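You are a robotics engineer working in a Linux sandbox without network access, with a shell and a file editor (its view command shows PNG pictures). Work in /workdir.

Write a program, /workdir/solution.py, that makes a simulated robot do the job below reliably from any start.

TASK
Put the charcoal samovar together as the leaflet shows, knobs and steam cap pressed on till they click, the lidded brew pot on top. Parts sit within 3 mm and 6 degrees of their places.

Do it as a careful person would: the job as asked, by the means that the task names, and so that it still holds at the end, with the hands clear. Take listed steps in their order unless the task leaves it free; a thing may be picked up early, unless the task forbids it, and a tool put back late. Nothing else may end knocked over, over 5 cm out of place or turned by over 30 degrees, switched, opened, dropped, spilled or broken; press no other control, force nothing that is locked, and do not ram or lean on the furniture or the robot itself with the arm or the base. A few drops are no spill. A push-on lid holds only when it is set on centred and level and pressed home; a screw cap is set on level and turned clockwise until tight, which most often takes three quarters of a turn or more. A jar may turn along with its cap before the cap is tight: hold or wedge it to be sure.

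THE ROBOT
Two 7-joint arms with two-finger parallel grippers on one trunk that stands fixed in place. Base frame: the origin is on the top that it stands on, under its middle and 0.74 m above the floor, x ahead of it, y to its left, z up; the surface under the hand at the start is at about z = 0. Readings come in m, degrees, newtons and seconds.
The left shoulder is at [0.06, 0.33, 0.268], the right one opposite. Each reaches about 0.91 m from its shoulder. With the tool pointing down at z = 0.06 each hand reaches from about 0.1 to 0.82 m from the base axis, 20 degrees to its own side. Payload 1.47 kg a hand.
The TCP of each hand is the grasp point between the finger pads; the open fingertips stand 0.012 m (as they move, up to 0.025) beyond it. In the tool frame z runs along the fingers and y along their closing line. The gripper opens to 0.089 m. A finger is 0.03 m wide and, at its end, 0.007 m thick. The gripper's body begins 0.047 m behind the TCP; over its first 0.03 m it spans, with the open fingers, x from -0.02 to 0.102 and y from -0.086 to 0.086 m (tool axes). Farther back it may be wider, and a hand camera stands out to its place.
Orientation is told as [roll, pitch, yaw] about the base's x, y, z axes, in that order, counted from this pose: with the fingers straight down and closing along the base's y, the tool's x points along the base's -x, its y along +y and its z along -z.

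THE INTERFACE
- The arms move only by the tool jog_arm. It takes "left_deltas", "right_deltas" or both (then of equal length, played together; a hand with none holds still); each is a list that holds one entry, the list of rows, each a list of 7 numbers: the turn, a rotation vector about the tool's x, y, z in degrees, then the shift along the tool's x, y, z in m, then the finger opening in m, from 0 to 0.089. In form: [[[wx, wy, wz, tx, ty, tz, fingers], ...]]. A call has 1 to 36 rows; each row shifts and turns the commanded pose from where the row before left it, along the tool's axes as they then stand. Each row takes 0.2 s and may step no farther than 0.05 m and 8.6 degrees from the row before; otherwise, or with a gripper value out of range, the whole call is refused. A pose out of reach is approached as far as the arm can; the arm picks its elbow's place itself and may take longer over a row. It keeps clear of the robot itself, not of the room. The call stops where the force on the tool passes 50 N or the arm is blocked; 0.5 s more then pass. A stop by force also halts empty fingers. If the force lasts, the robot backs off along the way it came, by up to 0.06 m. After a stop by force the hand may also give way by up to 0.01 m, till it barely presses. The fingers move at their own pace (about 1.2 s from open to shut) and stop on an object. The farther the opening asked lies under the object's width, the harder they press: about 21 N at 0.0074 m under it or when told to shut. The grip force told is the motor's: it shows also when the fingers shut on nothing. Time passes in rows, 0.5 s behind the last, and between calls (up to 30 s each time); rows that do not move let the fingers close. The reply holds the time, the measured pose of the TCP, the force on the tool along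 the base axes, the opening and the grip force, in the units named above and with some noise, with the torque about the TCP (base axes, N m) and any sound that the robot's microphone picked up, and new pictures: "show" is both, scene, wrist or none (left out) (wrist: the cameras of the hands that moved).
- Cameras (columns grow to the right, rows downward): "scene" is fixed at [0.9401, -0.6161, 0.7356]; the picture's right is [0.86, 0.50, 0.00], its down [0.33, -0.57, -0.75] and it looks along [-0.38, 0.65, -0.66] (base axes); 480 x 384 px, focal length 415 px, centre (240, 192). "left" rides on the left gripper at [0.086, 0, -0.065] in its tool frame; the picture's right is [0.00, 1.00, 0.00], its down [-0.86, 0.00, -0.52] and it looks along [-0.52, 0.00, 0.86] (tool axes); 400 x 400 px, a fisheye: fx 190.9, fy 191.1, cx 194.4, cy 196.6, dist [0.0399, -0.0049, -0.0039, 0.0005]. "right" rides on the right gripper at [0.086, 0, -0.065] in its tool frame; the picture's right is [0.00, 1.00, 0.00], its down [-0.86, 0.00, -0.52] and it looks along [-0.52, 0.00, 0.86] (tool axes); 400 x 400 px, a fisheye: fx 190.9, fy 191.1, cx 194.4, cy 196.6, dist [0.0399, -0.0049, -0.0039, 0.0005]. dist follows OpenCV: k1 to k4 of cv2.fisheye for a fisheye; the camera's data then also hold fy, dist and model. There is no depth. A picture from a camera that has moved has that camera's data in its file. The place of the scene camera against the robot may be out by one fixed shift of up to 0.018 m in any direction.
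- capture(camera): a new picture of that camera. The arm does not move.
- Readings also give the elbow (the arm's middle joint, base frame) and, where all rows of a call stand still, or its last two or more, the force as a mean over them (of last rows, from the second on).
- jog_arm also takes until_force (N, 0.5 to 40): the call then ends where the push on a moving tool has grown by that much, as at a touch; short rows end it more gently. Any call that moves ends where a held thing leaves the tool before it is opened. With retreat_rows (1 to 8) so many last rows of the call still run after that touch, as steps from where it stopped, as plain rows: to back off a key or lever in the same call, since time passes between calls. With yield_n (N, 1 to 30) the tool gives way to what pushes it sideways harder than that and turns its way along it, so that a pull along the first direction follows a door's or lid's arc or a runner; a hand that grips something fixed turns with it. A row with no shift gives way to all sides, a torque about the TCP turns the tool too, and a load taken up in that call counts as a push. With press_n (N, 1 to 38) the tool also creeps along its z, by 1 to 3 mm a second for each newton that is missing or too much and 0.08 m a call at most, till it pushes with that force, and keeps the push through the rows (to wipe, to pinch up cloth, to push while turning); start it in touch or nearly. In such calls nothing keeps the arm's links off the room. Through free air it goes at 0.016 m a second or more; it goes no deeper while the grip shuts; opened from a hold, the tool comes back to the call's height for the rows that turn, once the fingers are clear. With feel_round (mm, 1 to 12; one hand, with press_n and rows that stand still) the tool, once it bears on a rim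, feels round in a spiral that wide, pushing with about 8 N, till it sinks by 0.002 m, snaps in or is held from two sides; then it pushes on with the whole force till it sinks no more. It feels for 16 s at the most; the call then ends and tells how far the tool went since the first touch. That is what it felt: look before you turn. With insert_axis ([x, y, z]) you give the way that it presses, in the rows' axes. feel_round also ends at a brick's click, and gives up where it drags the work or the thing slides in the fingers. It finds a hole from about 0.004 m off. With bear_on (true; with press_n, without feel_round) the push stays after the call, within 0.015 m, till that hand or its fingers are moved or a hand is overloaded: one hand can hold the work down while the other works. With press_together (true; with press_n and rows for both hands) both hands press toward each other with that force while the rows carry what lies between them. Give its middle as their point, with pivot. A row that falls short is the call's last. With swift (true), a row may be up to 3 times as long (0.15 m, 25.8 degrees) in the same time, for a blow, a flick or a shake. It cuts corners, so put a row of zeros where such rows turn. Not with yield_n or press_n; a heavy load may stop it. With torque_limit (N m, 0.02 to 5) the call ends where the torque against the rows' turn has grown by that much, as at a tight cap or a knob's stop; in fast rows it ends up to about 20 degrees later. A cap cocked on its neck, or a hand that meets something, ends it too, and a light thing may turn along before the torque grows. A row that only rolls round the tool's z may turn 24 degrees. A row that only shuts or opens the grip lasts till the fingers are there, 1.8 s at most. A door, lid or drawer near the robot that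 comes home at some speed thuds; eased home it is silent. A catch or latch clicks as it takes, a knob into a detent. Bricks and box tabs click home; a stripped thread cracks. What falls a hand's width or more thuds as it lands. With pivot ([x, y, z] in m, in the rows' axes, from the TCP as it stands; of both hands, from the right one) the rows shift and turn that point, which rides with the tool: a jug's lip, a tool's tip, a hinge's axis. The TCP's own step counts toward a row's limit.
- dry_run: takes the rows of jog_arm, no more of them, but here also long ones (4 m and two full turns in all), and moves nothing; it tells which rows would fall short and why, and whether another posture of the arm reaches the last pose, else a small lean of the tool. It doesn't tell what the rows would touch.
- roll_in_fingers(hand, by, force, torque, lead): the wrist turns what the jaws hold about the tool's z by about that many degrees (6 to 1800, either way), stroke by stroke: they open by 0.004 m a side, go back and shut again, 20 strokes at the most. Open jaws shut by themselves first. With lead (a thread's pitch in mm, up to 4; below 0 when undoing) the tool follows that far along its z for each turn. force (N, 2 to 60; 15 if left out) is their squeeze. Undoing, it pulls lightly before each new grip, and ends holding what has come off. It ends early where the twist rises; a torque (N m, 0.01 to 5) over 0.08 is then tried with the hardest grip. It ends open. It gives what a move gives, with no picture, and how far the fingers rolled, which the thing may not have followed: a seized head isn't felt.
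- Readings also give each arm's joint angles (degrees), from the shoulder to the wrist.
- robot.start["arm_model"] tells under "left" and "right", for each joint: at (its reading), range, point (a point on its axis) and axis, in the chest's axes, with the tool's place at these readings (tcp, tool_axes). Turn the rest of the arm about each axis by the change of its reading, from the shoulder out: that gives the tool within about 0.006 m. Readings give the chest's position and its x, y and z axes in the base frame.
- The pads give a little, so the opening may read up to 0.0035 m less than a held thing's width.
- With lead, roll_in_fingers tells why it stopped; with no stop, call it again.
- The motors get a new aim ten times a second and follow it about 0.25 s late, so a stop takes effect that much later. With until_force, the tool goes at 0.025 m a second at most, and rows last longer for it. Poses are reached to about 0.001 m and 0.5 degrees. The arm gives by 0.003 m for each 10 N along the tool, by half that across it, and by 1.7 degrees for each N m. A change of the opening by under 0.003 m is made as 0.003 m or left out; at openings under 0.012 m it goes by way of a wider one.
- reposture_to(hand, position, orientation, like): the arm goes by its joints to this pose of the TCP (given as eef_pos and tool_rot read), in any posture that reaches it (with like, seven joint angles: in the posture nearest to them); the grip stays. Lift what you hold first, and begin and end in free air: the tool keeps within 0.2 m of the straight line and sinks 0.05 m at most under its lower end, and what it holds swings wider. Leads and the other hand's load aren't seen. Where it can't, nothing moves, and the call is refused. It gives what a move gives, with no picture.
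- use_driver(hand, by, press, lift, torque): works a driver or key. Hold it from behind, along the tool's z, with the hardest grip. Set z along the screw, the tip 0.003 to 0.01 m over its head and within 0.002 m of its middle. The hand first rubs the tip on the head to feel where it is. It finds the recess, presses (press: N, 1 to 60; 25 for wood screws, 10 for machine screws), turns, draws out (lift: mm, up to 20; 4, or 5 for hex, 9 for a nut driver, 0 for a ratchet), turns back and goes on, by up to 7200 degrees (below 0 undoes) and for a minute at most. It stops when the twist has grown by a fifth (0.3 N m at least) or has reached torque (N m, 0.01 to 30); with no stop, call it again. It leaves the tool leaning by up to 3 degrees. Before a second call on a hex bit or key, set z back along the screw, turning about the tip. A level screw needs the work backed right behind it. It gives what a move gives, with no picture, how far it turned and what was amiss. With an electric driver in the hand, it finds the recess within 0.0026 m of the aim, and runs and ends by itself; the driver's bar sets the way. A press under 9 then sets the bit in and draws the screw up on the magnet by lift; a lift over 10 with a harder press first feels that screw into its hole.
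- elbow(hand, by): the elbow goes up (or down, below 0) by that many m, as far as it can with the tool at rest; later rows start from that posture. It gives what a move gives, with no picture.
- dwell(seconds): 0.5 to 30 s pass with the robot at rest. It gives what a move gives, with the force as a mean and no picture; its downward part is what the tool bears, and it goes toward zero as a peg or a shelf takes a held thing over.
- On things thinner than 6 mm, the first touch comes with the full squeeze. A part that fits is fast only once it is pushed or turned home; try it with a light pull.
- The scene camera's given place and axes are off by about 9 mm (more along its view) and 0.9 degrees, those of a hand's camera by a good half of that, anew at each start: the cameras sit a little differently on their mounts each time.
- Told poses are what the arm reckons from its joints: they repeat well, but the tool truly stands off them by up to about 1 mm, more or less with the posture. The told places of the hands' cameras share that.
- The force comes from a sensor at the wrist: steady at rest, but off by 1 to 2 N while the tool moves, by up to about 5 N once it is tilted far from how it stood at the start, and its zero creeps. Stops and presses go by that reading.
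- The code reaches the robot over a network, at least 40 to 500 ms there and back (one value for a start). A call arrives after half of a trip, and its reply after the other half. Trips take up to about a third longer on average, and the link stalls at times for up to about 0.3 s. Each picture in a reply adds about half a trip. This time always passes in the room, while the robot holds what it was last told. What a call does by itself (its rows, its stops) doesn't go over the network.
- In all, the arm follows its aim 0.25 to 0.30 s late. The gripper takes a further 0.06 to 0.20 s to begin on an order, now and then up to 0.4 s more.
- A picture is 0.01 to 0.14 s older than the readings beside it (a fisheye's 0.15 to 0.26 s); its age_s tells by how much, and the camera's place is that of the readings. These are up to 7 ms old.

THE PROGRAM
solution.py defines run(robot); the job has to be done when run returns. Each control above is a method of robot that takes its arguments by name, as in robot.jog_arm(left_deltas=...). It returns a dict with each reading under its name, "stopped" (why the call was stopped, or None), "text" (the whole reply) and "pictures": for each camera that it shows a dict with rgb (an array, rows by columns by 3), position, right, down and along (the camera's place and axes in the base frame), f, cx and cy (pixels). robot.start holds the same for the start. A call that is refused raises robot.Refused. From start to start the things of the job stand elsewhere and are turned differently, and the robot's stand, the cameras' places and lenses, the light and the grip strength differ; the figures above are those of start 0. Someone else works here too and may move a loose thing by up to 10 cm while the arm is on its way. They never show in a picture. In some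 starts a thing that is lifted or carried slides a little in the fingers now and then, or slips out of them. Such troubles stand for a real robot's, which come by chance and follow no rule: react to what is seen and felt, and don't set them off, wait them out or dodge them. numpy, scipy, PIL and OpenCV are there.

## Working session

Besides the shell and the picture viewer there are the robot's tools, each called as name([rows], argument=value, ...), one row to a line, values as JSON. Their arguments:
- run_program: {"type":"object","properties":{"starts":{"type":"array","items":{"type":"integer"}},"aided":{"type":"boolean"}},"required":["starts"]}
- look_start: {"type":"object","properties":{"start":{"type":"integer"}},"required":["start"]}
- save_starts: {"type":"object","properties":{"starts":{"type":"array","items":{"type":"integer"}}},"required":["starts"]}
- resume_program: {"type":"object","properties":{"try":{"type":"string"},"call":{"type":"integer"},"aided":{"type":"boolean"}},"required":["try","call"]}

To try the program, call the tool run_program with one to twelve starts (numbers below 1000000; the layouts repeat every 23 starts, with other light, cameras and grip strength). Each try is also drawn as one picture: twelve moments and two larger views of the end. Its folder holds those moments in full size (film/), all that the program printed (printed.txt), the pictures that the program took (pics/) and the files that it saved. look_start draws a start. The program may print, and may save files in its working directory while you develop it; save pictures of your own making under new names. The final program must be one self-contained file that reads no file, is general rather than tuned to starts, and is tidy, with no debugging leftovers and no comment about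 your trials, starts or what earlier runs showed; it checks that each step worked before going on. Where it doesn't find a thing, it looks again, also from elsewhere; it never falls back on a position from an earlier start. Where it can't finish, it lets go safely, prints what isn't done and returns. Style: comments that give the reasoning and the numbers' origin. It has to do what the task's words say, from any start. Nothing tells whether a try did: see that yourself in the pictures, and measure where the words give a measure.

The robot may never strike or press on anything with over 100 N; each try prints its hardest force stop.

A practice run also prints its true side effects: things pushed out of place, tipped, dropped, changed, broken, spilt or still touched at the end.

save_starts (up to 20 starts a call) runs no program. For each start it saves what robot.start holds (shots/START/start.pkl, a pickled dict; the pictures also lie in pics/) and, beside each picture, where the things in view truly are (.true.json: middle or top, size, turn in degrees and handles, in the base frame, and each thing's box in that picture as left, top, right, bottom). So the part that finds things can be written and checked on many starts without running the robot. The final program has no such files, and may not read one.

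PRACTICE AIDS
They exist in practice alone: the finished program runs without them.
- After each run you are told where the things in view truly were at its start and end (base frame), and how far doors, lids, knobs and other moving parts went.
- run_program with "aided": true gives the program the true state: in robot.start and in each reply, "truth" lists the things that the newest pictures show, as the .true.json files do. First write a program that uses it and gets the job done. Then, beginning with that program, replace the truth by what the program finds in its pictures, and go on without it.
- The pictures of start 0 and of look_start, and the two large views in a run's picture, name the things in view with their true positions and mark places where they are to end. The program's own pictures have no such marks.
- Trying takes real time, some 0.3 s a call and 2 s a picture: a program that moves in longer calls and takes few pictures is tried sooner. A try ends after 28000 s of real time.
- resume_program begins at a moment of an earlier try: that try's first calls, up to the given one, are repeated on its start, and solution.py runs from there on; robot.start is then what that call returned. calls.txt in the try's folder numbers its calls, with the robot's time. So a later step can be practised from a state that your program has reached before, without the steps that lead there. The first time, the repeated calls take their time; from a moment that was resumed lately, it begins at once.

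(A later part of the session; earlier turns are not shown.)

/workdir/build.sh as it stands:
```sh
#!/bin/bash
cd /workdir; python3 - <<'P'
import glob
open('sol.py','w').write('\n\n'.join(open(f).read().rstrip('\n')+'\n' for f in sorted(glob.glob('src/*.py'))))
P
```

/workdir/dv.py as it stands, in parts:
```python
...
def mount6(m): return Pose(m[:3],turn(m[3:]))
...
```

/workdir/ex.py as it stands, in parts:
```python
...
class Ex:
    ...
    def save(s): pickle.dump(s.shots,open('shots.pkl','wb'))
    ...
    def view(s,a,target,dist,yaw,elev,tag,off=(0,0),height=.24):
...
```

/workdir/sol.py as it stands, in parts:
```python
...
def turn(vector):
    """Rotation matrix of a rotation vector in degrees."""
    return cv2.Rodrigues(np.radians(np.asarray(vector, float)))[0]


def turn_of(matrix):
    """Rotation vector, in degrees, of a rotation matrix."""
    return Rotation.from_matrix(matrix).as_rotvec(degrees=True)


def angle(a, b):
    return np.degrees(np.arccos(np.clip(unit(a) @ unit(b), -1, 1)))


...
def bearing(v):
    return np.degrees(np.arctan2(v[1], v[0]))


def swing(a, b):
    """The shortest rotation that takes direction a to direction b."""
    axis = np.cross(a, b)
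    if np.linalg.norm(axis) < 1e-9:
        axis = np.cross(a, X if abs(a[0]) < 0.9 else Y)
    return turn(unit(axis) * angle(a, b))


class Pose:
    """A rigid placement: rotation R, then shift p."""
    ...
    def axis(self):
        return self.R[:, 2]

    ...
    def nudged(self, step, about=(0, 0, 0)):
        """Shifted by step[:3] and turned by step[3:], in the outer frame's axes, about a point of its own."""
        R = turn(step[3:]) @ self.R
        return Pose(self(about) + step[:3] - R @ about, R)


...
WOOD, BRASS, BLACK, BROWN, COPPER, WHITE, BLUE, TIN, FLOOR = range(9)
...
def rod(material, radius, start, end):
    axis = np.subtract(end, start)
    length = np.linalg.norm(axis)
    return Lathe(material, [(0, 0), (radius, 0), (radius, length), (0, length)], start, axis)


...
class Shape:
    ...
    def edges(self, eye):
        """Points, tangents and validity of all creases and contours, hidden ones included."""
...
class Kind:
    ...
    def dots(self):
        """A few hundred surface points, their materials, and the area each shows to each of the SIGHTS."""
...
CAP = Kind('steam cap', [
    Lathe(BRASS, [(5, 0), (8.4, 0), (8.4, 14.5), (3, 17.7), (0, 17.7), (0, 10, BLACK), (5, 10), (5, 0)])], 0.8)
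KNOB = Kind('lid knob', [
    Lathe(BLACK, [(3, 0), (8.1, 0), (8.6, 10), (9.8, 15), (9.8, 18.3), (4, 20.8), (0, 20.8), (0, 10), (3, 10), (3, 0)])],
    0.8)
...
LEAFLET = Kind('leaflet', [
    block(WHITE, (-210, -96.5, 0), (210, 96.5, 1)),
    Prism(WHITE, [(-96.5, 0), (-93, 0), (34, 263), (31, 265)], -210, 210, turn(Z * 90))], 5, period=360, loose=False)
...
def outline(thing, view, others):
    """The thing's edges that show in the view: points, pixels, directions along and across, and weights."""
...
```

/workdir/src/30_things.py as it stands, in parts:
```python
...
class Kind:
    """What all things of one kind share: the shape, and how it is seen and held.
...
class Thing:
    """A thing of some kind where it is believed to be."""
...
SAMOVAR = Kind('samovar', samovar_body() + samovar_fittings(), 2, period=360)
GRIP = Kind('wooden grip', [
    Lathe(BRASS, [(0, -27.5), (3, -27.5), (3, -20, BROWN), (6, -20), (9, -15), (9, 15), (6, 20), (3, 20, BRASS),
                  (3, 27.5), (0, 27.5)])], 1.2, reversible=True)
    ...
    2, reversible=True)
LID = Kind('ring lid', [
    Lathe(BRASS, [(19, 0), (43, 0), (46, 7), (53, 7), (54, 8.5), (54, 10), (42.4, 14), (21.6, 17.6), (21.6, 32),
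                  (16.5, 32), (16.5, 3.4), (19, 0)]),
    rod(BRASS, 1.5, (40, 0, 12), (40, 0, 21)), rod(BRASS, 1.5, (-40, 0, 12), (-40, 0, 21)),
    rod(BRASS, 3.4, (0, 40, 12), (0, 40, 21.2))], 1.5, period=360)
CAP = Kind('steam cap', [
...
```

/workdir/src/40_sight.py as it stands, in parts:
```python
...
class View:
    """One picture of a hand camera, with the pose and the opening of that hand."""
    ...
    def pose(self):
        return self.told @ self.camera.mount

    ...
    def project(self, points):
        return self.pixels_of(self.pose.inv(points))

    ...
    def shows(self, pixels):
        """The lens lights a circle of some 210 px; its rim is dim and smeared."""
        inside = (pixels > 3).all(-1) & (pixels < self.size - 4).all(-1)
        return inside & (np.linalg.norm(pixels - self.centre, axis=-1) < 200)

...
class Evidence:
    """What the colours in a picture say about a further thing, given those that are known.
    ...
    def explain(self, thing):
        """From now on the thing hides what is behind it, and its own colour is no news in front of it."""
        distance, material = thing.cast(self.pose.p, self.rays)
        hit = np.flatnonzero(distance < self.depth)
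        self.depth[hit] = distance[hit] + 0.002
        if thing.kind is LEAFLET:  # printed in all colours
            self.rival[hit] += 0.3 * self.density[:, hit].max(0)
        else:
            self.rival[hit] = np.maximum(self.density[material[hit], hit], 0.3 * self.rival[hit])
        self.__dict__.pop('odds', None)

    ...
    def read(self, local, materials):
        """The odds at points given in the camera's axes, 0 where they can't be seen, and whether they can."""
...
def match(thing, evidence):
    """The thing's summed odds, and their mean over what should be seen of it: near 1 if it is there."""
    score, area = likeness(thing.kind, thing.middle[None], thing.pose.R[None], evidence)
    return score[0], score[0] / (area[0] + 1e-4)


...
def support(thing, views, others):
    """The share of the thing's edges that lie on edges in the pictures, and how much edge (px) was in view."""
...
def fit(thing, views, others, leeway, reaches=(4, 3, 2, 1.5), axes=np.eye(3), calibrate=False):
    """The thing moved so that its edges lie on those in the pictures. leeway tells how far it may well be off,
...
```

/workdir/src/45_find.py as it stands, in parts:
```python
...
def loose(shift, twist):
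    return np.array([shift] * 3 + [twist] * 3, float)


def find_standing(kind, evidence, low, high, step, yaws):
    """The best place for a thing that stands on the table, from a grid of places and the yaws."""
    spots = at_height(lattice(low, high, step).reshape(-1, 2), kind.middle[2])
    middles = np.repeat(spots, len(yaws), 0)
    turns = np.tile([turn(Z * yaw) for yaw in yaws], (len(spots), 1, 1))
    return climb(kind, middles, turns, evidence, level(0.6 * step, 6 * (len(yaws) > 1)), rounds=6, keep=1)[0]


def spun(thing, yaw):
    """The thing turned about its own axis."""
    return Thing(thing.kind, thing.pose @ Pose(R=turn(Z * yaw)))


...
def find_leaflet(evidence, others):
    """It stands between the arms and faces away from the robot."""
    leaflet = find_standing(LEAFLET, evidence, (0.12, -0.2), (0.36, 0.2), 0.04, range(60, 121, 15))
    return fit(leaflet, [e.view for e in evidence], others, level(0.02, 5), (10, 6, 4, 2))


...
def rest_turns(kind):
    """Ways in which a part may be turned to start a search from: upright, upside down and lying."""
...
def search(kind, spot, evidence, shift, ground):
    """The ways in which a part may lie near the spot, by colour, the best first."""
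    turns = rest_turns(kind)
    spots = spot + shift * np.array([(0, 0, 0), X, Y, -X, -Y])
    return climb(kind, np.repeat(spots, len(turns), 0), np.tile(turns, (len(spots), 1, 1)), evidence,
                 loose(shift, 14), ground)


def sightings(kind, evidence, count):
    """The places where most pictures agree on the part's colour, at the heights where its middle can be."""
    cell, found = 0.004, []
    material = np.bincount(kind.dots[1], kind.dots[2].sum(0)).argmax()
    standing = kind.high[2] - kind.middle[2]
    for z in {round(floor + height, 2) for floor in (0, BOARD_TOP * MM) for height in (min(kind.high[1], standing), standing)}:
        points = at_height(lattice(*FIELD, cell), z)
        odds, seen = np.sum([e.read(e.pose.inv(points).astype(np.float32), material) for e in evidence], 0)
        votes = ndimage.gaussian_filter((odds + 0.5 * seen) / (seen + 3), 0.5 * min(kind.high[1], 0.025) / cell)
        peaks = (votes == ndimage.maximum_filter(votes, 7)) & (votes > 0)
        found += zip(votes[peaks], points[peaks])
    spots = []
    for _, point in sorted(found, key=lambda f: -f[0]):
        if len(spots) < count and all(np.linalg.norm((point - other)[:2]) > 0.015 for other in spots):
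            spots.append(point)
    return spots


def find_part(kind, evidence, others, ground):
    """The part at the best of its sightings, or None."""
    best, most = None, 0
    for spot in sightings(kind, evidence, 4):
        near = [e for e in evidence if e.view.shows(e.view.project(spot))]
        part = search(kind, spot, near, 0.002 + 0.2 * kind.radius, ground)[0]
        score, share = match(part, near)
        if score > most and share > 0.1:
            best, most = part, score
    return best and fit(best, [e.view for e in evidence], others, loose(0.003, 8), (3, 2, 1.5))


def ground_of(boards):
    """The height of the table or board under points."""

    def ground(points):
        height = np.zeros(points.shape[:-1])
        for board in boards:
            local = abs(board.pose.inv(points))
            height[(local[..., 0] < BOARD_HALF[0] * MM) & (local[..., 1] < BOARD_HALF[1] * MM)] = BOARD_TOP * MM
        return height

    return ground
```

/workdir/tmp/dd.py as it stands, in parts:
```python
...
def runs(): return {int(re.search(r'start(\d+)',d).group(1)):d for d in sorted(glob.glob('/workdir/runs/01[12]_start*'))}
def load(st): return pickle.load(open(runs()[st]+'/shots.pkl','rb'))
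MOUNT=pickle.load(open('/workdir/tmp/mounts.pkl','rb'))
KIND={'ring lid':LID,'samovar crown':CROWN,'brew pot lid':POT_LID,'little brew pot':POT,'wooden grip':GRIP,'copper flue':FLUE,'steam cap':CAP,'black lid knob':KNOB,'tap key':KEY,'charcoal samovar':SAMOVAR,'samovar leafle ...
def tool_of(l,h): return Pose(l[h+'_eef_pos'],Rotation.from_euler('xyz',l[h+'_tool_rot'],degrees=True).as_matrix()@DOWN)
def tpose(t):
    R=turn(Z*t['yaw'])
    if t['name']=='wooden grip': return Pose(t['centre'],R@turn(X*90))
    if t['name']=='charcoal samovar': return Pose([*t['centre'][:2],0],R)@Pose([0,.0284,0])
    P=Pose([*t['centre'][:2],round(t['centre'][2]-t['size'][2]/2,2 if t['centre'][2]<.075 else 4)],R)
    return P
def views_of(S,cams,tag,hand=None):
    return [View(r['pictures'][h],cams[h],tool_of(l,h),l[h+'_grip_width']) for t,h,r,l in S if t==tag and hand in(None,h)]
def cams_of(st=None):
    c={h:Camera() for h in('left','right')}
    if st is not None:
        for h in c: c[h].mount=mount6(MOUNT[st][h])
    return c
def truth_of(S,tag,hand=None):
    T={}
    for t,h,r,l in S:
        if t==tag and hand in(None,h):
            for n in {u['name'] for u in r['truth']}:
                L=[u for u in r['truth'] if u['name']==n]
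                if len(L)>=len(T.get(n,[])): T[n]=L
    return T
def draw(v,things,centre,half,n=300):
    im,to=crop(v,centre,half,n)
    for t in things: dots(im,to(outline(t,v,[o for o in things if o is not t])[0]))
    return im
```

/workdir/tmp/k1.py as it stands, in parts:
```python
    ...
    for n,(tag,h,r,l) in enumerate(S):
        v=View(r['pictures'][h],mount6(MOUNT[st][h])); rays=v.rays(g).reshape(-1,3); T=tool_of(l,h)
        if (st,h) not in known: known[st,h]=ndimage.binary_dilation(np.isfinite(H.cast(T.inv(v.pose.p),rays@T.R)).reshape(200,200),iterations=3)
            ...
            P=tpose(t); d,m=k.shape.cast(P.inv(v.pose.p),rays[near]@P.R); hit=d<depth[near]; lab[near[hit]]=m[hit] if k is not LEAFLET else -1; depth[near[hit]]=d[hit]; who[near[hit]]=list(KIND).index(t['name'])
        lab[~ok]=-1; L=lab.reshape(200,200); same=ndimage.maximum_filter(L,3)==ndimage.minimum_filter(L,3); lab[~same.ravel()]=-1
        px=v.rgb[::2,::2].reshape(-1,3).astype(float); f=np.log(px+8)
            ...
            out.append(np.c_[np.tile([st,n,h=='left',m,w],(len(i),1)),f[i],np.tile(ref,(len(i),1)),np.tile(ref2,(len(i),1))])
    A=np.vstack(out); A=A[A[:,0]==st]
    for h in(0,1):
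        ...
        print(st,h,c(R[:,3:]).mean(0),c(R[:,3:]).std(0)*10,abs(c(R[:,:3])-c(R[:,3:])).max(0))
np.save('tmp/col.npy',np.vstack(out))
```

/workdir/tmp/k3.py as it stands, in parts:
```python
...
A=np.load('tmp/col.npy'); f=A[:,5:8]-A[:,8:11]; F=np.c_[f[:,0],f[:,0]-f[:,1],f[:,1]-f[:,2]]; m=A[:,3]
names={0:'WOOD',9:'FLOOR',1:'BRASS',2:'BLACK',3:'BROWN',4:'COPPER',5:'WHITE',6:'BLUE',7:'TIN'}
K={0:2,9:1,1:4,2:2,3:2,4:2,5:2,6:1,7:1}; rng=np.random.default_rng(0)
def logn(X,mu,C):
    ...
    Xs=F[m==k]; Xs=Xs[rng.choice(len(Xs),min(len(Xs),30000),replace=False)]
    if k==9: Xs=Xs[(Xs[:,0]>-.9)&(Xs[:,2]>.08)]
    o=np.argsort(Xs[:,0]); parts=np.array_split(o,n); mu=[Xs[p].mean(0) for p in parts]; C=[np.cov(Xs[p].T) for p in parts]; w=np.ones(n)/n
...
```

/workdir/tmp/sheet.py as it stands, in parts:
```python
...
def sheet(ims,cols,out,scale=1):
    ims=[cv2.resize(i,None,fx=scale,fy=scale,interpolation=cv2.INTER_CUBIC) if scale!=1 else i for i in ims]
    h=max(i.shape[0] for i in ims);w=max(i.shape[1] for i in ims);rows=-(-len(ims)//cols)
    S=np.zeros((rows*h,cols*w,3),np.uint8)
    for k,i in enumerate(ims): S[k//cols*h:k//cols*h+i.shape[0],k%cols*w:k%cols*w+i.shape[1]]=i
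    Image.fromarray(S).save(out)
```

View /workdir/tmp/a.png

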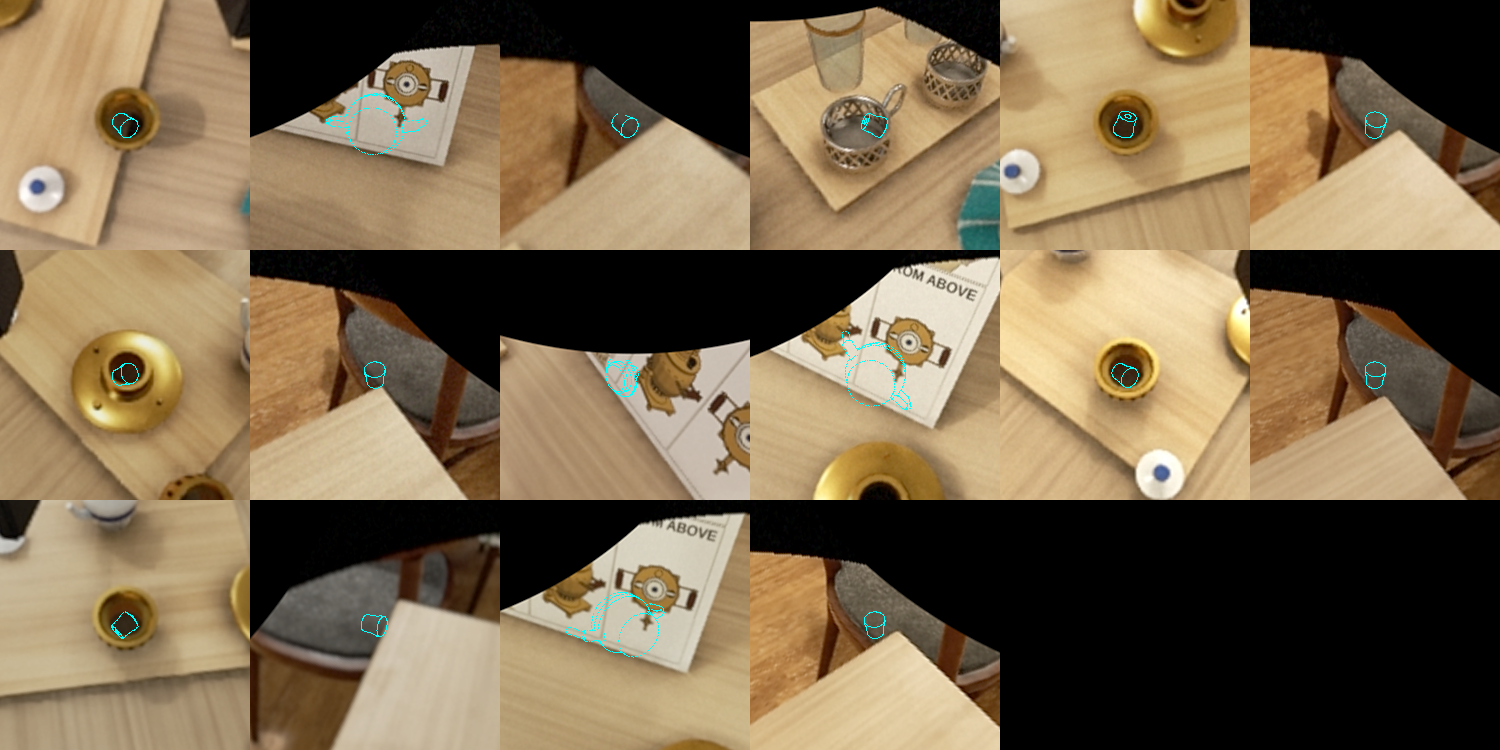

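```bash
cd /workdir; python3 - <<'E'
s=open('src/40_sight.py').read()
s=s.replace("self.rival[hit] += 0.3 * self.density[:, hit].max(0)","self.rival[hit] = self.density[:, hit].max(0)")
open('src/40_sight.py','w').write(s)
s=open('src/30_things.py').read()
s=s.replace('''LID = Kind('ring lid', [''','''PINS = Kind('pins and vent', [rod(BRASS, 1.5, (40, 0, 14.5), (40, 0, 21)), rod(BRASS, 1.5, (-40, 0, 14.5), (-40, 0, 21)),
                              rod(BRASS, 3.4, (0, 40, 14.5), (0, 40, 21.2))], 0.8)
LID = Kind('ring lid', [''')
s=s.replace('''(16.5, 32), (16.5, 3.4), (19, 0)]),
    rod(BRASS, 1.5, (40, 0, 12), (40, 0, 21)), rod(BRASS, 1.5, (-40, 0, 12), (-40, 0, 21)),
    rod(BRASS, 3.4, (0, 40, 12), (0, 40, 21.2))], 1.5, period=360)''','''(16.5, 32), (16.5, 3.4), (19, 0)]), *PINS.shape.pieces], 1.5, period=360)''')
open('src/30_things.py','w').write(s)
s=open('src/45_find.py').read()
s=s.replace("rounds=6, keep=1)","keep=1)").replace("(10, 6, 4, 2))","(6, 4, 3, 2))")
s=s.replace('''        votes = ndimage.gaussian_filter((odds + 0.5 * seen) / (seen + 3), 0.5 * min(kind.high[1], 0.025) / cell)
''','''        # A patch of the part's own size counts, a wider field of its colour does not.
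        votes, size = np.maximum(odds + 0.5 * seen, 0) / (seen + 3), min(kind.high[1], 0.025) / cell
        votes = ndimage.gaussian_filter(votes, 0.5 * size) - ndimage.gaussian_filter(votes, 2.5 * size)
''').replace("(votes > 0)","(votes > 0.05)")
a=s.index('def find_part('); b=s.index('def ground_of(')
s=s[:a]+'''def merit(thing, evidence, others):
    """How well the pictures bear the thing out, by its edges and its colours: over 0.4 if it is there."""
    return support(thing, [e.view for e in evidence], others)[0] * np.clip(match(thing, evidence)[1] / 0.3, 0, 1)


def find_part(kind, evidence, others, ground):
    """The part at the best of its sightings, or None."""
    best, most = None, 0.25
    for spot in sightings(kind, evidence, 6):
        near = [e for e in evidence if e.view.shows(e.view.project(spot))]
        part = search(kind, spot, near, 0.002 + 0.2 * kind.radius, ground)[0]
        if match(part, near)[1] > 0.1:
            part = fit(part, [e.view for e in near], others, loose(0.003, 8), (3, 2, 1.5))
            if (value := merit(part, near, others)) > most:
                best, most = part, value
        if most > 0.6:
            break
    return best


def turned_about_middle(thing, R):
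    return Thing(thing.kind, thing.pose.nudged(np.r_[0, 0, 0, turn_of(R)], thing.kind.middle))


def with_pins_found(lid, views, others):
    """The lid turned so that its pins and vent, brass on brass and too small for colour, lie on edges."""
    yaws = np.arange(0, 360, 2)
    shares = [support(spun(Thing(PINS, lid.pose), yaw), views, others + [Thing(DISC, lid.pose)])[0] for yaw in yaws]
    return spun(lid, yaws[np.argmax(shares)])


def examine(kind, spot, views, others, ground):
    """How the part near the spot lies, from close views; and the merit of that."""
    evidence = [Evidence(view, others, spot, 1.5 * kind.radius + 0.015) for view in views]
    guesses = []
    for found in search(kind, spot, evidence, 0.002 + 0.2 * kind.radius, ground):
        # Colour hardly tells one end from the other, so each find is also tried end for end.
        for guess in [found] + [turned_about_middle(found, turn(found.pose.R[:, 1] * 180))] * (not kind.reversible):
            if all(abs(angle(guess.pose.axis, g.pose.axis) - 90 * kind.reversible) > 20 if not kind.reversible else
                   abs(guess.pose.axis @ g.pose.axis) < 0.94 for g in guesses):
                guesses.append(guess)
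    if kind.period == 360 and kind is not LID:
        guesses.append(spun(guesses[0], 180))
    fitted = [fit(guess, views, others, loose(0.003, 10), (5, 4, 3, 2, 1.5)) for guess in guesses]
    worth = lambda thing: support(thing, views, others)[0] + 0.5 * match(thing, evidence)[1]
    part = max(fitted, key=worth)
    if kind is LID:
        part = fit(with_pins_found(part, views, others), views, others, loose(0.001, 2), (2, 1.5))
    # A part that is nearly on end on flat ground stands exactly so.
    end = Z * np.sign(part.pose.axis[2])
    if angle(part.pose.axis, end) < 10:
        standing = turned_about_middle(part, swing(part.pose.axis, end))
        standing = fit(standing, views, others, np.array([0.002, 0.002, 0.002, 0, 0, 3]), (2, 1.5))
        part = standing if worth(standing) > worth(part) - 0.04 else part
    return part, merit(part, evidence, others)


'''+s[b:]
s=s.replace('''            if all(abs(angle(guess.pose.axis, g.pose.axis) - 90 * kind.reversible) > 20 if not kind.reversible else
                   abs(guess.pose.axis @ g.pose.axis) < 0.94 for g in guesses):''','''            if all(difference(guess, other.pose)[1] > 20 for other in guesses):''')
s=s.replace('''def with_pins_found''','''def difference(thing, pose):
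    """How far (m) and by how many degrees the thing is off a pose, its symmetries allowed for."""
    kind, R = thing.kind, pose.R.T @ thing.pose.R
    tilt = angle(R[:, 2], Z)
    if kind.period:
        tilt = min(np.linalg.norm(turn_of(R @ turn(Z * yaw))) for yaw in range(0, 360, kind.period))
    return np.linalg.norm(thing.middle - pose(kind.middle)), min(tilt, 180 - tilt) if kind.reversible else tilt


def with_pins_found''')
s=s.replace("others + [Thing(DISC, lid.pose)]","others + [lid]")
open('src/45_find.py','w').write(s)
E
./build.sh; cat > tmp/t6.py <<'E'
from dd import *
import time
MOUNT.update(pickle.load(open('tmp/mounts2.pkl','rb'))); F=pickle.load(open('tmp/found.pkl','rb')); KN={k.name:k for k in KIND.values()}
only=sys.argv[1].split(',') if sys.argv[1:] else None; res={}; ims=[]; rng=np.random.default_rng(0)
for st in runs():
    S=load(st); C=cams_of(st); th=[Thing(KN[n],Pose(p,R)) for n,p,R in F[st]]; ground=ground_of(th[2:4])
    idx=[i for i,s in enumerate(S) if s[0].startswith('close')]; groups=[]
    for i in idx:
        if groups and S[groups[-1][0]][0]==S[i][0] and len(groups[-1])<3: groups[-1].append(i)
        else: groups.append([i])
    for g in groups:
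        name=S[g[0]][0][6:]; h=S[g[0]][1]; k=KIND[name]
        if (st in(1,15) and h=='right') or (only and not any(o in name for o in only)): continue
        V=[View(r['pictures'][h],C[h],tool_of(l,h),l[h+'_grip_width']) for t,h,r,l in (S[i] for i in g)]
        us=[[u for u in S[i][2]['truth'] if u['name']==name] for i in g]
        if not us[-1]: continue
        u=min(us[-1],key=lambda u:np.linalg.norm(V[-1].project(np.array(u['centre']))-[200,225])); c=np.array(u['centre'])
        if any(U and min(np.linalg.norm(c-w['centre']) for w in U)>.003 for U in us): print(st,name,'moved'); continue
        others=[t for t in th if np.linalg.norm(t.middle-c)>.012 and t.kind is not SAMOVAR]+[Thing(SAMOVAR,tpose(truth_of(S,'cal','right')['charcoal samovar'][0]))]
        t=time.time(); p,m=examine(k,c+rng.normal(size=3)*.002,V,others,ground); t=time.time()-t
        tl=angle(p.pose.axis,Z); e=np.linalg.norm(p.middle-c)*1e3; txt=f'{st}:{e:.1f}'
        if k is GRIP: dt=(bearing(p.pose.axis)-u['yaw'])%180-90; txt+=f'/y{dt:.0f}'
        else:
            tl=min(tl,180-tl) if k.reversible else tl; dt=tl-u['tilt']
            if u['tilt'] or tl>.1: txt+=f"/t{tl:.0f}({u['tilt']})"
            if k.period: dy=(bearing(p.pose.R[:,0])-u['yaw']+k.period/2)%k.period-k.period/2; txt+=f'/y{dy:.0f}'; dt=max(abs(dt),abs(dy)*(u['tilt']<20))
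        txt+=f'/m{m*10:.0f}'+'*'*(3-len(g))
        if e>2.5 or abs(dt)>4: txt='!'+txt; ims+=[draw(v,[p],c,k.radius*1.6,200) for v in (V*3)[:3]]
        res.setdefault(name,[]).append((txt,t))
for n,L in res.items(): print(n,'%.1fs'%np.mean([t for _,t in L]),' '.join(t for t,_ in L))
if ims: sheet(ims[:54],9,'tmp/a.png')
E
./py tmp/t3.py | grep -v ' body ' | sed 's/ | [a-z ]* [0-4] 0\.[0-9]*//g' & sleep 400; wait; ./py tmp/t6.py
```

```text
   leaf 2.3mm/-0.1 pol 0.6mm/-0.5 dry 1.8mm/-0.9 [2. 7. 3. 3. 7.]
   leaf 4.9mm/-0.1 pol 0.2mm/0.3 dry 1.5mm/0.4 |  knob 808 0.38 t123/0 t71/96 [ 2.  7.  3.  3. 11.]
   leaf 3.4mm/0.2 pol 1.4mm/0.5 dry 1.0mm/-0.2 t164/81 [2. 7. 3. 3. 7.]
   leaf 16.5mm/-3.0 pol 50.5mm/178.8 dry 0.3mm/0.1 | flue NONE | p key 379 0.23 t105/0 |  grip 5 0.23 t24/0 | wooden grip NONE |  knob 788 0.56 t117/0 |  knob 774 0.22 t52/0 | m cap 412 0.38 t79/0 [ 2.  7.  3.  3. 14.]
   leaf 3.2mm/-0.0 pol 2.5mm/0.3 dry 1.7mm/-0.4 |  knob 5 0.47 |  knob 5 0.52 [2. 6. 3. 2. 6.]
   leaf 3.5mm/-0.1 pol 3.3mm/-1.1 dry 0.5mm/-0.1 t1/117 t176/0 t172/0 | m cap 383 0.36 t93/0 [ 2.  7.  3.  3. 17.]
   leaf 17.8mm/0.3 pol 0.3mm/-0.4 dry 0.8mm/-0.3 [2. 6. 3. 3. 5.]
   leaf 11.4mm/-0.2 pol 1.4mm/-0.0 dry 1.3mm/0.3 [2. 7. 3. 3. 6.]
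   leaf 2.3mm/-0.1 pol 1.5mm/-0.0 dry 0.6mm/0.1 t167/0 t174/0 | m cap 279 0.48 t89/180 [2. 7. 3. 3. 7.]
   leaf 2.1mm/0.4 pol 0.9mm/-0.1 dry 0.3mm/-0.3 [2. 6. 2. 3. 7.]
   leaf 2.3mm/-0.5 pol 0.5mm/-0.1 dry 0.9mm/0.3 t2/81 t1/154 [2. 6. 2. 3. 9.]
   leaf 18.2mm/-6.6 pol 0.8mm/-0.5 dry 1.4mm/-0.2 t23/78 t170/0 [2. 6. 2. 2. 5.]
ring lid 2.9s 16:1.8/y-1/m4 21:1.2/y-0/m7 0:0.5/y-0/m6 1:1.5/y-0/m8 13:1.6/y0/m7 15:1.5/t11(10)/y0/m7 19:0.9/y-0/m8 2:1.7/y-0/m8 3:0.9/y0/m7 5:0.7/y-1/m7 7:0.8/t11(11)/y-1/m7 !8:6.6/t13(13)/y2/m8
samovar crown 0.7s 16:1.6/m5 21:1.2/t17(17)/m6 0:0.3/m6 1:1.3/m6 13:1.3/t23(24)/m5 15:1.3/t23(22)/m6 19:0.7/m6 2:1.7/t23(23)/m6 3:0.6/m6 5:0.6/m6 7:0.9/m6 8:1.0/m5
brew pot lid 0.4s 16:1.7/m8 21:1.3/m8 0:0.7/m8 1:1.3/m8 13:1.7/m6 15:0.5/t28(29)/m8 19:0.9/m8 2:1.0/t32(33)/m8 3:0.8/m8 5:1.2/m8 7:1.5/m8 8:1.1/t37(37)/m8
little brew pot 1.1s 16:2.2/y-0/m7 21:0.7/y0/m8 0:1.0/y-0/m8 1:1.7/y-0/m7 13:0.3/y0/m7 15:1.3/y0/m7 19:1.2/y-0/m8 2:1.5/y-0/m8 3:1.2/y0/m8 5:2.1/y-0/m7 7:0.4/y0/m8 8:0.6/y0/m8
copper flue 0.4s 16:0.3/t90(90)/m7 21:1.1/t90(90)/m5 0:0.9/m7 13:1.4/m7 !19:3.1/t82(84)/m6* 2:1.3/m8 3:1.2/m8 5:1.1/m8 7:0.9/m6 8:1.2/m8
black lid knob 0.4s 16:1.5/t82(84)/m7 16:0.7/t180(180)/m7 21:2.1/m7 21:1.9/m7 0:1.6/m7 0:1.0/t81(81)/m7 !13:2.7/m6 !13:2.6/m6 19:1.6/m7 19:0.5/t82(82)/m7 2:1.1/m8 2:1.8/m7 3:1.5/m8 3:2.0/m8 5:2.0/m7 !5:0.1/t23(160)/m9** 7:1.5/m7 7:1.5/m7 8:1.7/m8 8:1.3/m8
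steam cap 0.5s 16:1.0/m7 !21:2.5/t11(96)/m6 0:1.2/m6 13:2.0/m5 19:0.6/m6 2:0.2/m7 3:1.0/t180(180)/m6 5:1.7/m6 7:0.5/m7 8:1.0/m6
tap key 0.7s 16:1.1/y-1/m6 21:1.3/y-0/m6 0:0.9/y-0/m6 13:1.9/y1/m6 19:0.9/y1/m6 2:0.8/t67(67)/y-2/m6 3:1.4/y0/m7 5:1.1/y1/m7 7:1.3/t108(106)/y-1/m5 8:0.6/y-0/m6
wooden grip 0.3s 16:0.8/y-0/m7 16:0.8/y0/m7 21:1.1/y0/m6 21:0.8/y1/m7 0:0.9/y0/m7 0:1.2/y-0/m7 13:1.8/y1/m6 13:1.6/y1/m6 19:0.6/y-0/m7 19:0.9/y1/m8 2:0.3/y0/m8 2:0.8/y-0/m8 3:0.9/y0/m7 3:0.9/y0/m7 5:1.7/y1/m7 5:1.3/y0/m8 7:0.4/y1/m6* 7:0.3/y-0/m6 !8:0.8/y-59/m6 8:0.2/y-0/m7
```

View /workdir/tmp/a.png

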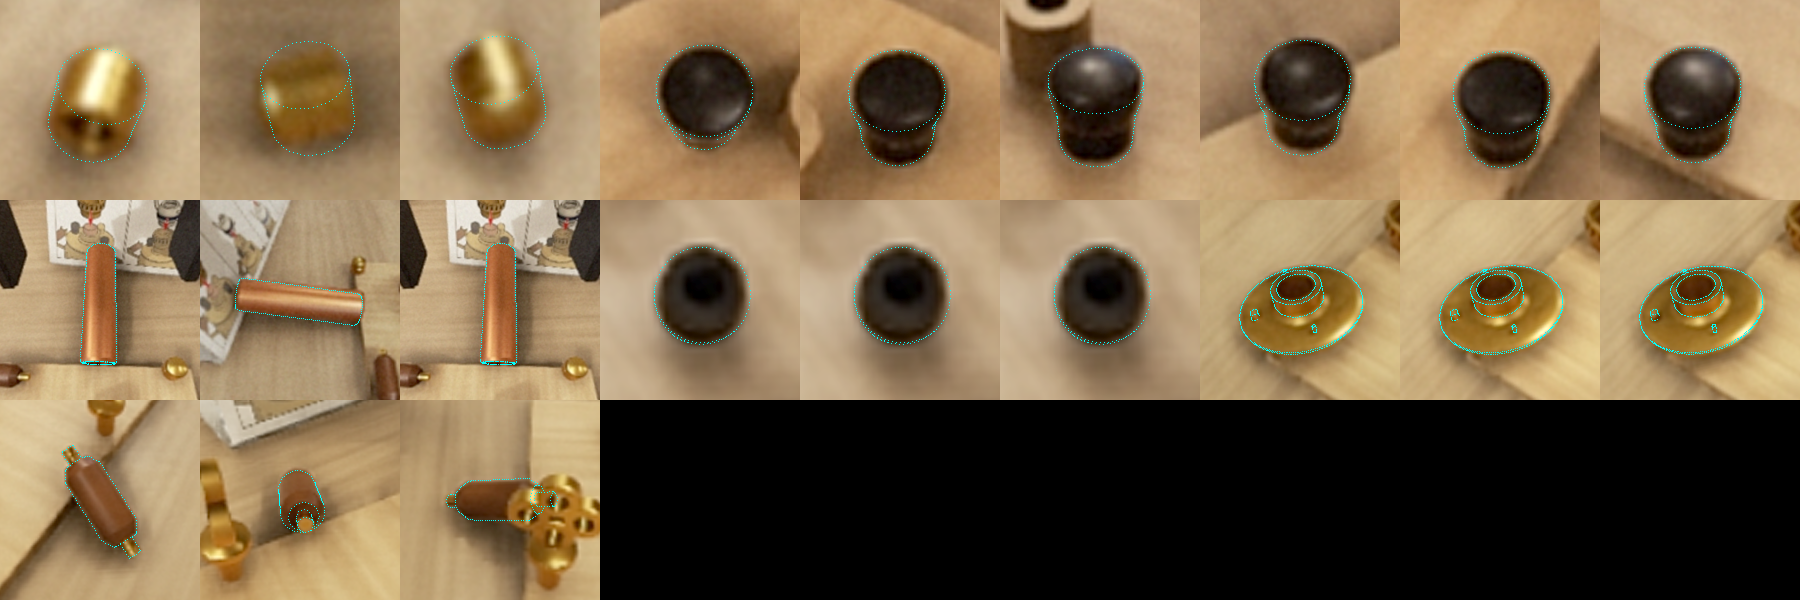

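```bash
cd /workdir; python3 - <<'E'
s=open('src/45_find.py').read()
a=s.index("    guesses = []\n"); b=s.index("    if kind.period == 360 and")
s=s[:a]+'''    finds = search(kind, spot, evidence, 0.002 + 0.2 * kind.radius, ground)
    # Colour hardly tells one end from the other, and of the chunky knobs and cap not even where the axis is.
    options = finds + [turned_about_middle(found, turn(found.pose.R[:, 1] * 180)) for found in finds]
    if kind in (KNOB, CAP):
        options += [turned_about_middle(finds[0], R @ finds[0].pose.R.T) for R in rest_turns(kind)]
    guesses = []
    for option in options:
        if all(difference(option, guess.pose)[1] > 25 for guess in guesses):
            guesses.append(option)
'''+s[b:]
open('src/45_find.py','w').write(s)
E
./build.sh; ./py tmp/t6.py cap,knob
cat > tmp/t7.py <<'E'
from dd import *
MOUNT.update(pickle.load(open('tmp/mounts2.pkl','rb'))); F=pickle.load(open('tmp/found.pkl','rb')); KN={k.name:k for k in KIND.values()}; ims=[]
for st,name,j in((3,'steam cap',0),(21,'black lid knob',0),(21,'black lid knob',1)):
    S=load(st); C=cams_of(st); V=views_of(S,C,'survey','right'); T=truth_of(S,'survey'); u=T[name][j]; q=Thing(KIND[name],tpose(u)); print(u)
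    if u['tilt']>170: q=turned_about_middle(q,turn(X*180))
    th=[Thing(KN[n],Pose(p,R)) for n,p,R in F[st]]; oth=[t for t in th if np.linalg.norm(t.middle-q.middle)>.01]
    for v in V: ims.append(draw(v,[q],q.middle,.05,250))
    E=[Evidence(v,oth) for v in views_of(S,C,'survey')]; print(np.array(sightings(q.kind,E,6)),merit(q,E,oth),match(q,E))
for st in (8,19):
    S=load(st); C=cams_of(st); V=views_of(S,C,'survey'); n,p,R=F[st][1]; q=Thing(LEAFLET,Pose(p,R))
    for v in sorted(V,key=lambda v:-support(q,[v],[])[1])[:3]:
        im=v.rgb.copy(); dots(im,outline(q,v,[])[1]); ims.append(cv2.resize(im,(250,250),interpolation=cv2.INTER_AREA))
sheet(ims,6,'tmp/a.png')
E
./py tmp/t7.py
```

```text
black lid knob 0.9s 16:1.6/t82(84)/m7 16:0.7/t180(180)/m7 21:2.1/m7 21:1.9/m7 0:1.6/m7 0:1.0/t82(81)/m7 !13:2.7/m6 !13:2.6/m6 19:1.6/t2(0)/m8 19:0.4/t81(82)/m7 2:1.1/m8 2:1.8/m7 3:1.5/m8 3:2.0/m8 5:2.0/m7 !5:0.2/t21(160)/m9** 7:1.5/m7 7:1.5/m7 8:1.7/m8 8:1.3/m8
steam cap 0.9s 16:1.0/m7 21:0.6/t94(96)/m6 0:1.2/m6 13:2.0/m5 19:0.6/m6 2:0.2/m7 3:1.0/t180(180)/m6 5:1.7/m6 7:0.5/m7 8:1.0/m6
{'name': 'steam cap', 'centre': [0.362, -0.255, 0.009], 'size': [0.017, 0.017, 0.018], 'yaw': -173.0, 'tilt': 180, 'foot_top_z': [0.0, 0.018]}
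[[ 0.36 -0.26  0.01]
 [ 0.61  0.02  0.01]
 [ 0.44  0.19  0.01]
 [ 0.62 -0.11  0.01]
 [ 0.45  0.13  0.01]
 [ 0.5   0.3   0.02]] 0.5011058093817468 (np.float64(0.0034569666922990303), np.float64(0.32754040296918485))
{'name': 'black lid knob', 'centre': [0.651, -0.316, 0.021], 'size': [0.02, 0.02, 0.021], 'yaw': 149.0, 'tilt': 0, 'foot_top_z': [0.01, 0.031]}
[[ 0.65 -0.32  0.02]
 [ 0.47  0.16  0.02]
 [ 0.51 -0.    0.01]
 [ 0.75 -0.57  0.01]
 [ 0.42  0.36  0.02]
 [ 0.65  0.49  0.01]] 0.4069787010530408 (np.float64(0.003107332205592117), np.float64(0.17845699609215612))
{'name': 'black lid knob', 'centre': [0.631, -0.256, 0.021], 'size': [0.02, 0.02, 0.021], 'yaw': 142.0, 'tilt': 0, 'foot_top_z': [0.01, 0.031]}
[[ 0.63 -0.26  0.02]
 [ 0.65 -0.32  0.02]
 [ 0.47  0.16  0.02]
 [ 0.51 -0.    0.01]
 [ 0.75 -0.57  0.01]
 [ 0.42  0.36  0.02]] 0.3370595996926893 (np.float64(0.0032650660745782434), np.float64(0.1485078064186731))
```

View /workdir/tmp/a.png

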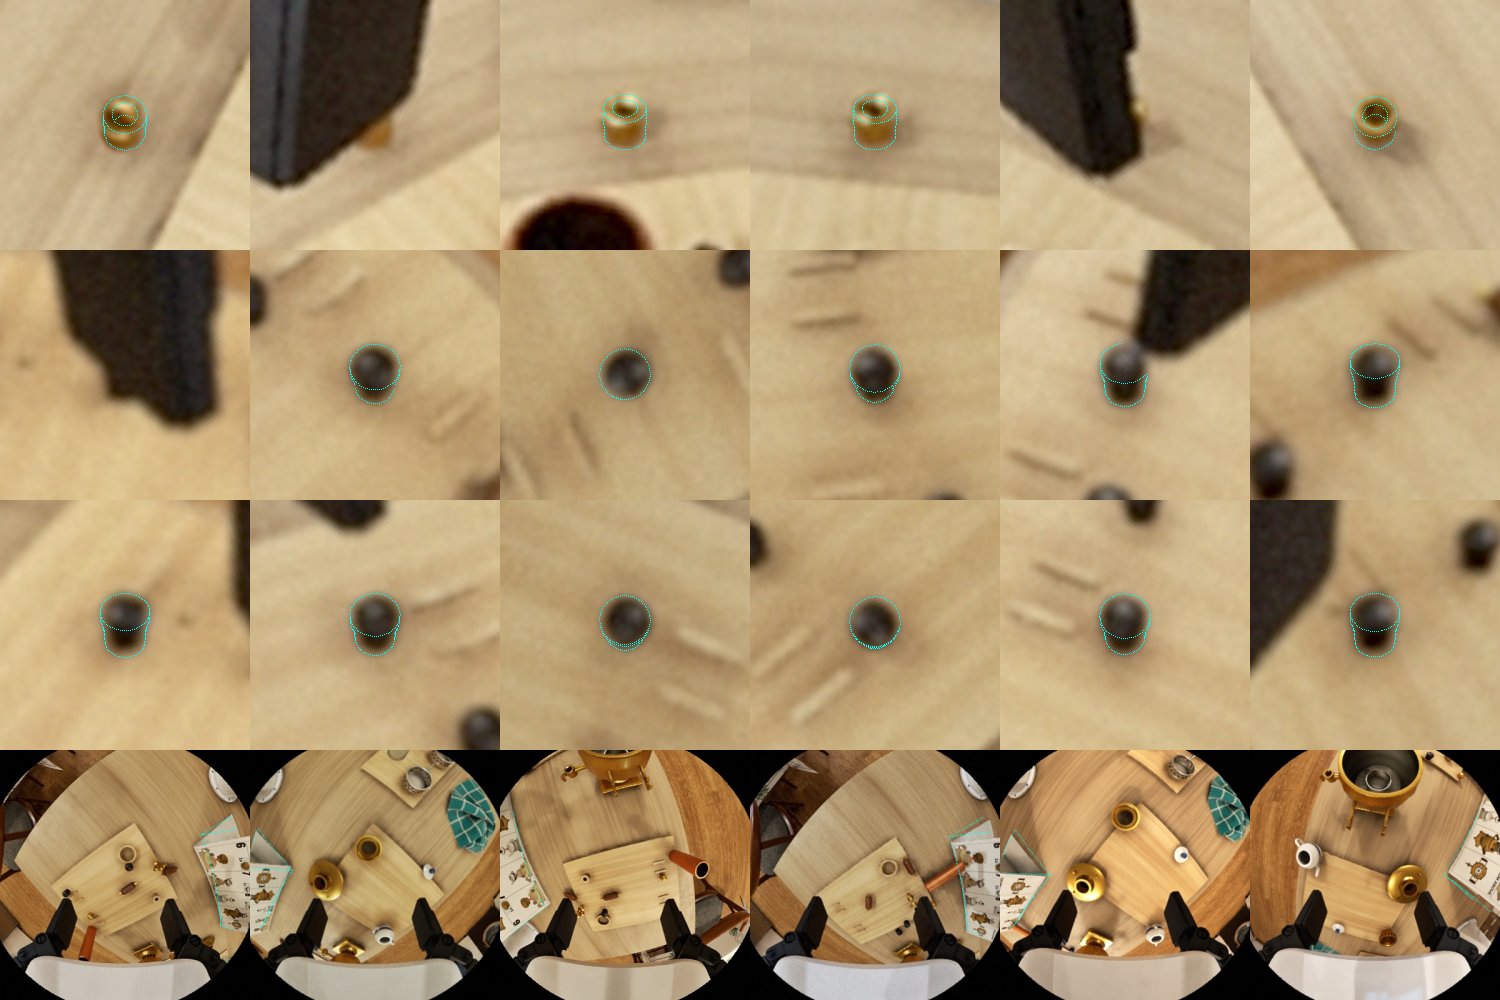

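```bash
cd /workdir; python3 - <<'E'
s=open('tmp/k1.py').read()
s=s.replace("rng=np.random","MOUNT.update(pickle.load(open('tmp/mounts2.pkl','rb'))); rng=np.random",1)
s=s.replace("v=View(r['pictures'][h],mount6(MOUNT[st][h])); rays","v=View(r['pictures'][h],cams_of(st)[h],tool_of(l,h),.089); rays")
s=s.replace("        v=View","        if st in(1,15) and h=='right': continue\n        v=View")
s=s.replace("lab[~same.ravel()]=-1","lab[~same.ravel()&((lab==9)|(lab==WOOD))]=-1")
s=s[:s.index("    A=np.vstack(out); A=A[A")]+"np.save('tmp/col.npy',np.vstack(out))\n"
open('tmp/k1.py','w').write(s)
s=open('tmp/k3.py').read()
s=s.replace("K={0:2,9:1,1:4,2:2,3:2,4:2,5:2,6:1,7:1}","K={0:2,9:1,1:4,2:3,3:2,4:2,5:2,6:1,7:1}").replace("    if k==9:","    if k==7: Xs=Xs[Xs[:,0]<-.5]\n    if k==9:")
open('tmp/k3.py','w').write(s)
E
./py tmp/k1.py; ./py tmp/k3.py | tee tmp/clusters.txt
```

```text
    (WOOD, 0.89, (0.03, -0.01, -0.01), (0.103, -0.025, 0.029, -0.010, 0.041, 0.041)),
    (WOOD, 0.11, (-0.34, 0.05, 0.03), (0.173, -0.014, 0.038, -0.019, 0.042, 0.043)),
    (FLOOR, 1.00, (-0.10, 0.17, 0.25), (0.099, -0.026, 0.030, -0.021, 0.028, 0.043)),
    (BRASS, 0.37, (-0.03, 0.06, 0.34), (0.220, -0.099, 0.057, -0.132, 0.146, 0.156)),
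    (BRASS, 0.35, (-0.35, 0.26, 0.78), (0.136, -0.024, 0.092, -0.076, 0.174, 0.157)),
    (BRASS, 0.18, (-0.54, 0.29, 0.78), (0.199, -0.031, 0.098, -0.030, 0.190, 0.207)),
    (BRASS, 0.09, (-0.87, 0.50, 1.03), (0.251, -0.065, 0.104, 0.281, -0.071, 0.184)),
    (BLACK, 0.49, (-1.11, -0.10, -0.20), (0.600, -0.032, 0.047, -0.046, 0.021, 0.053)),
    (BLACK, 0.33, (-1.19, 0.09, 0.03), (0.637, -0.047, 0.082, 0.006, 0.139, 0.113)),
    (BLACK, 0.18, (-2.02, 0.48, 0.03), (0.498, 0.125, 0.245, 0.327, -0.185, 0.122)),
    (BROWN, 0.73, (-0.56, 0.30, 0.17), (0.248, -0.108, 0.085, -0.116, 0.076, 0.103)),
    (BROWN, 0.27, (-1.00, 0.42, 0.40), (0.241, -0.078, 0.107, -0.015, 0.125, 0.194)),
    (COPPER, 0.32, (-0.23, 0.36, 0.29), (0.217, -0.175, 0.138, -0.198, 0.144, 0.075)),
    (COPPER, 0.68, (-0.27, 0.67, 0.73), (0.108, -0.019, 0.051, -0.027, 0.083, 0.075)),
    (WHITE, 0.78, (0.16, -0.16, -0.29), (0.116, -0.021, 0.032, -0.023, 0.031, 0.033)),
    (WHITE, 0.22, (-0.29, -0.04, -0.15), (0.260, -0.035, 0.062, -0.041, 0.089, 0.051)),
    (BLUE, 1.00, (-0.78, -0.13, -0.45), (0.482, 0.031, 0.137, 0.150, 0.155, 0.077)),
    (TIN, 1.00, (-1.53, -0.08, -0.11), (0.491, -0.018, 0.069, -0.019, 0.059, 0.087)),
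```

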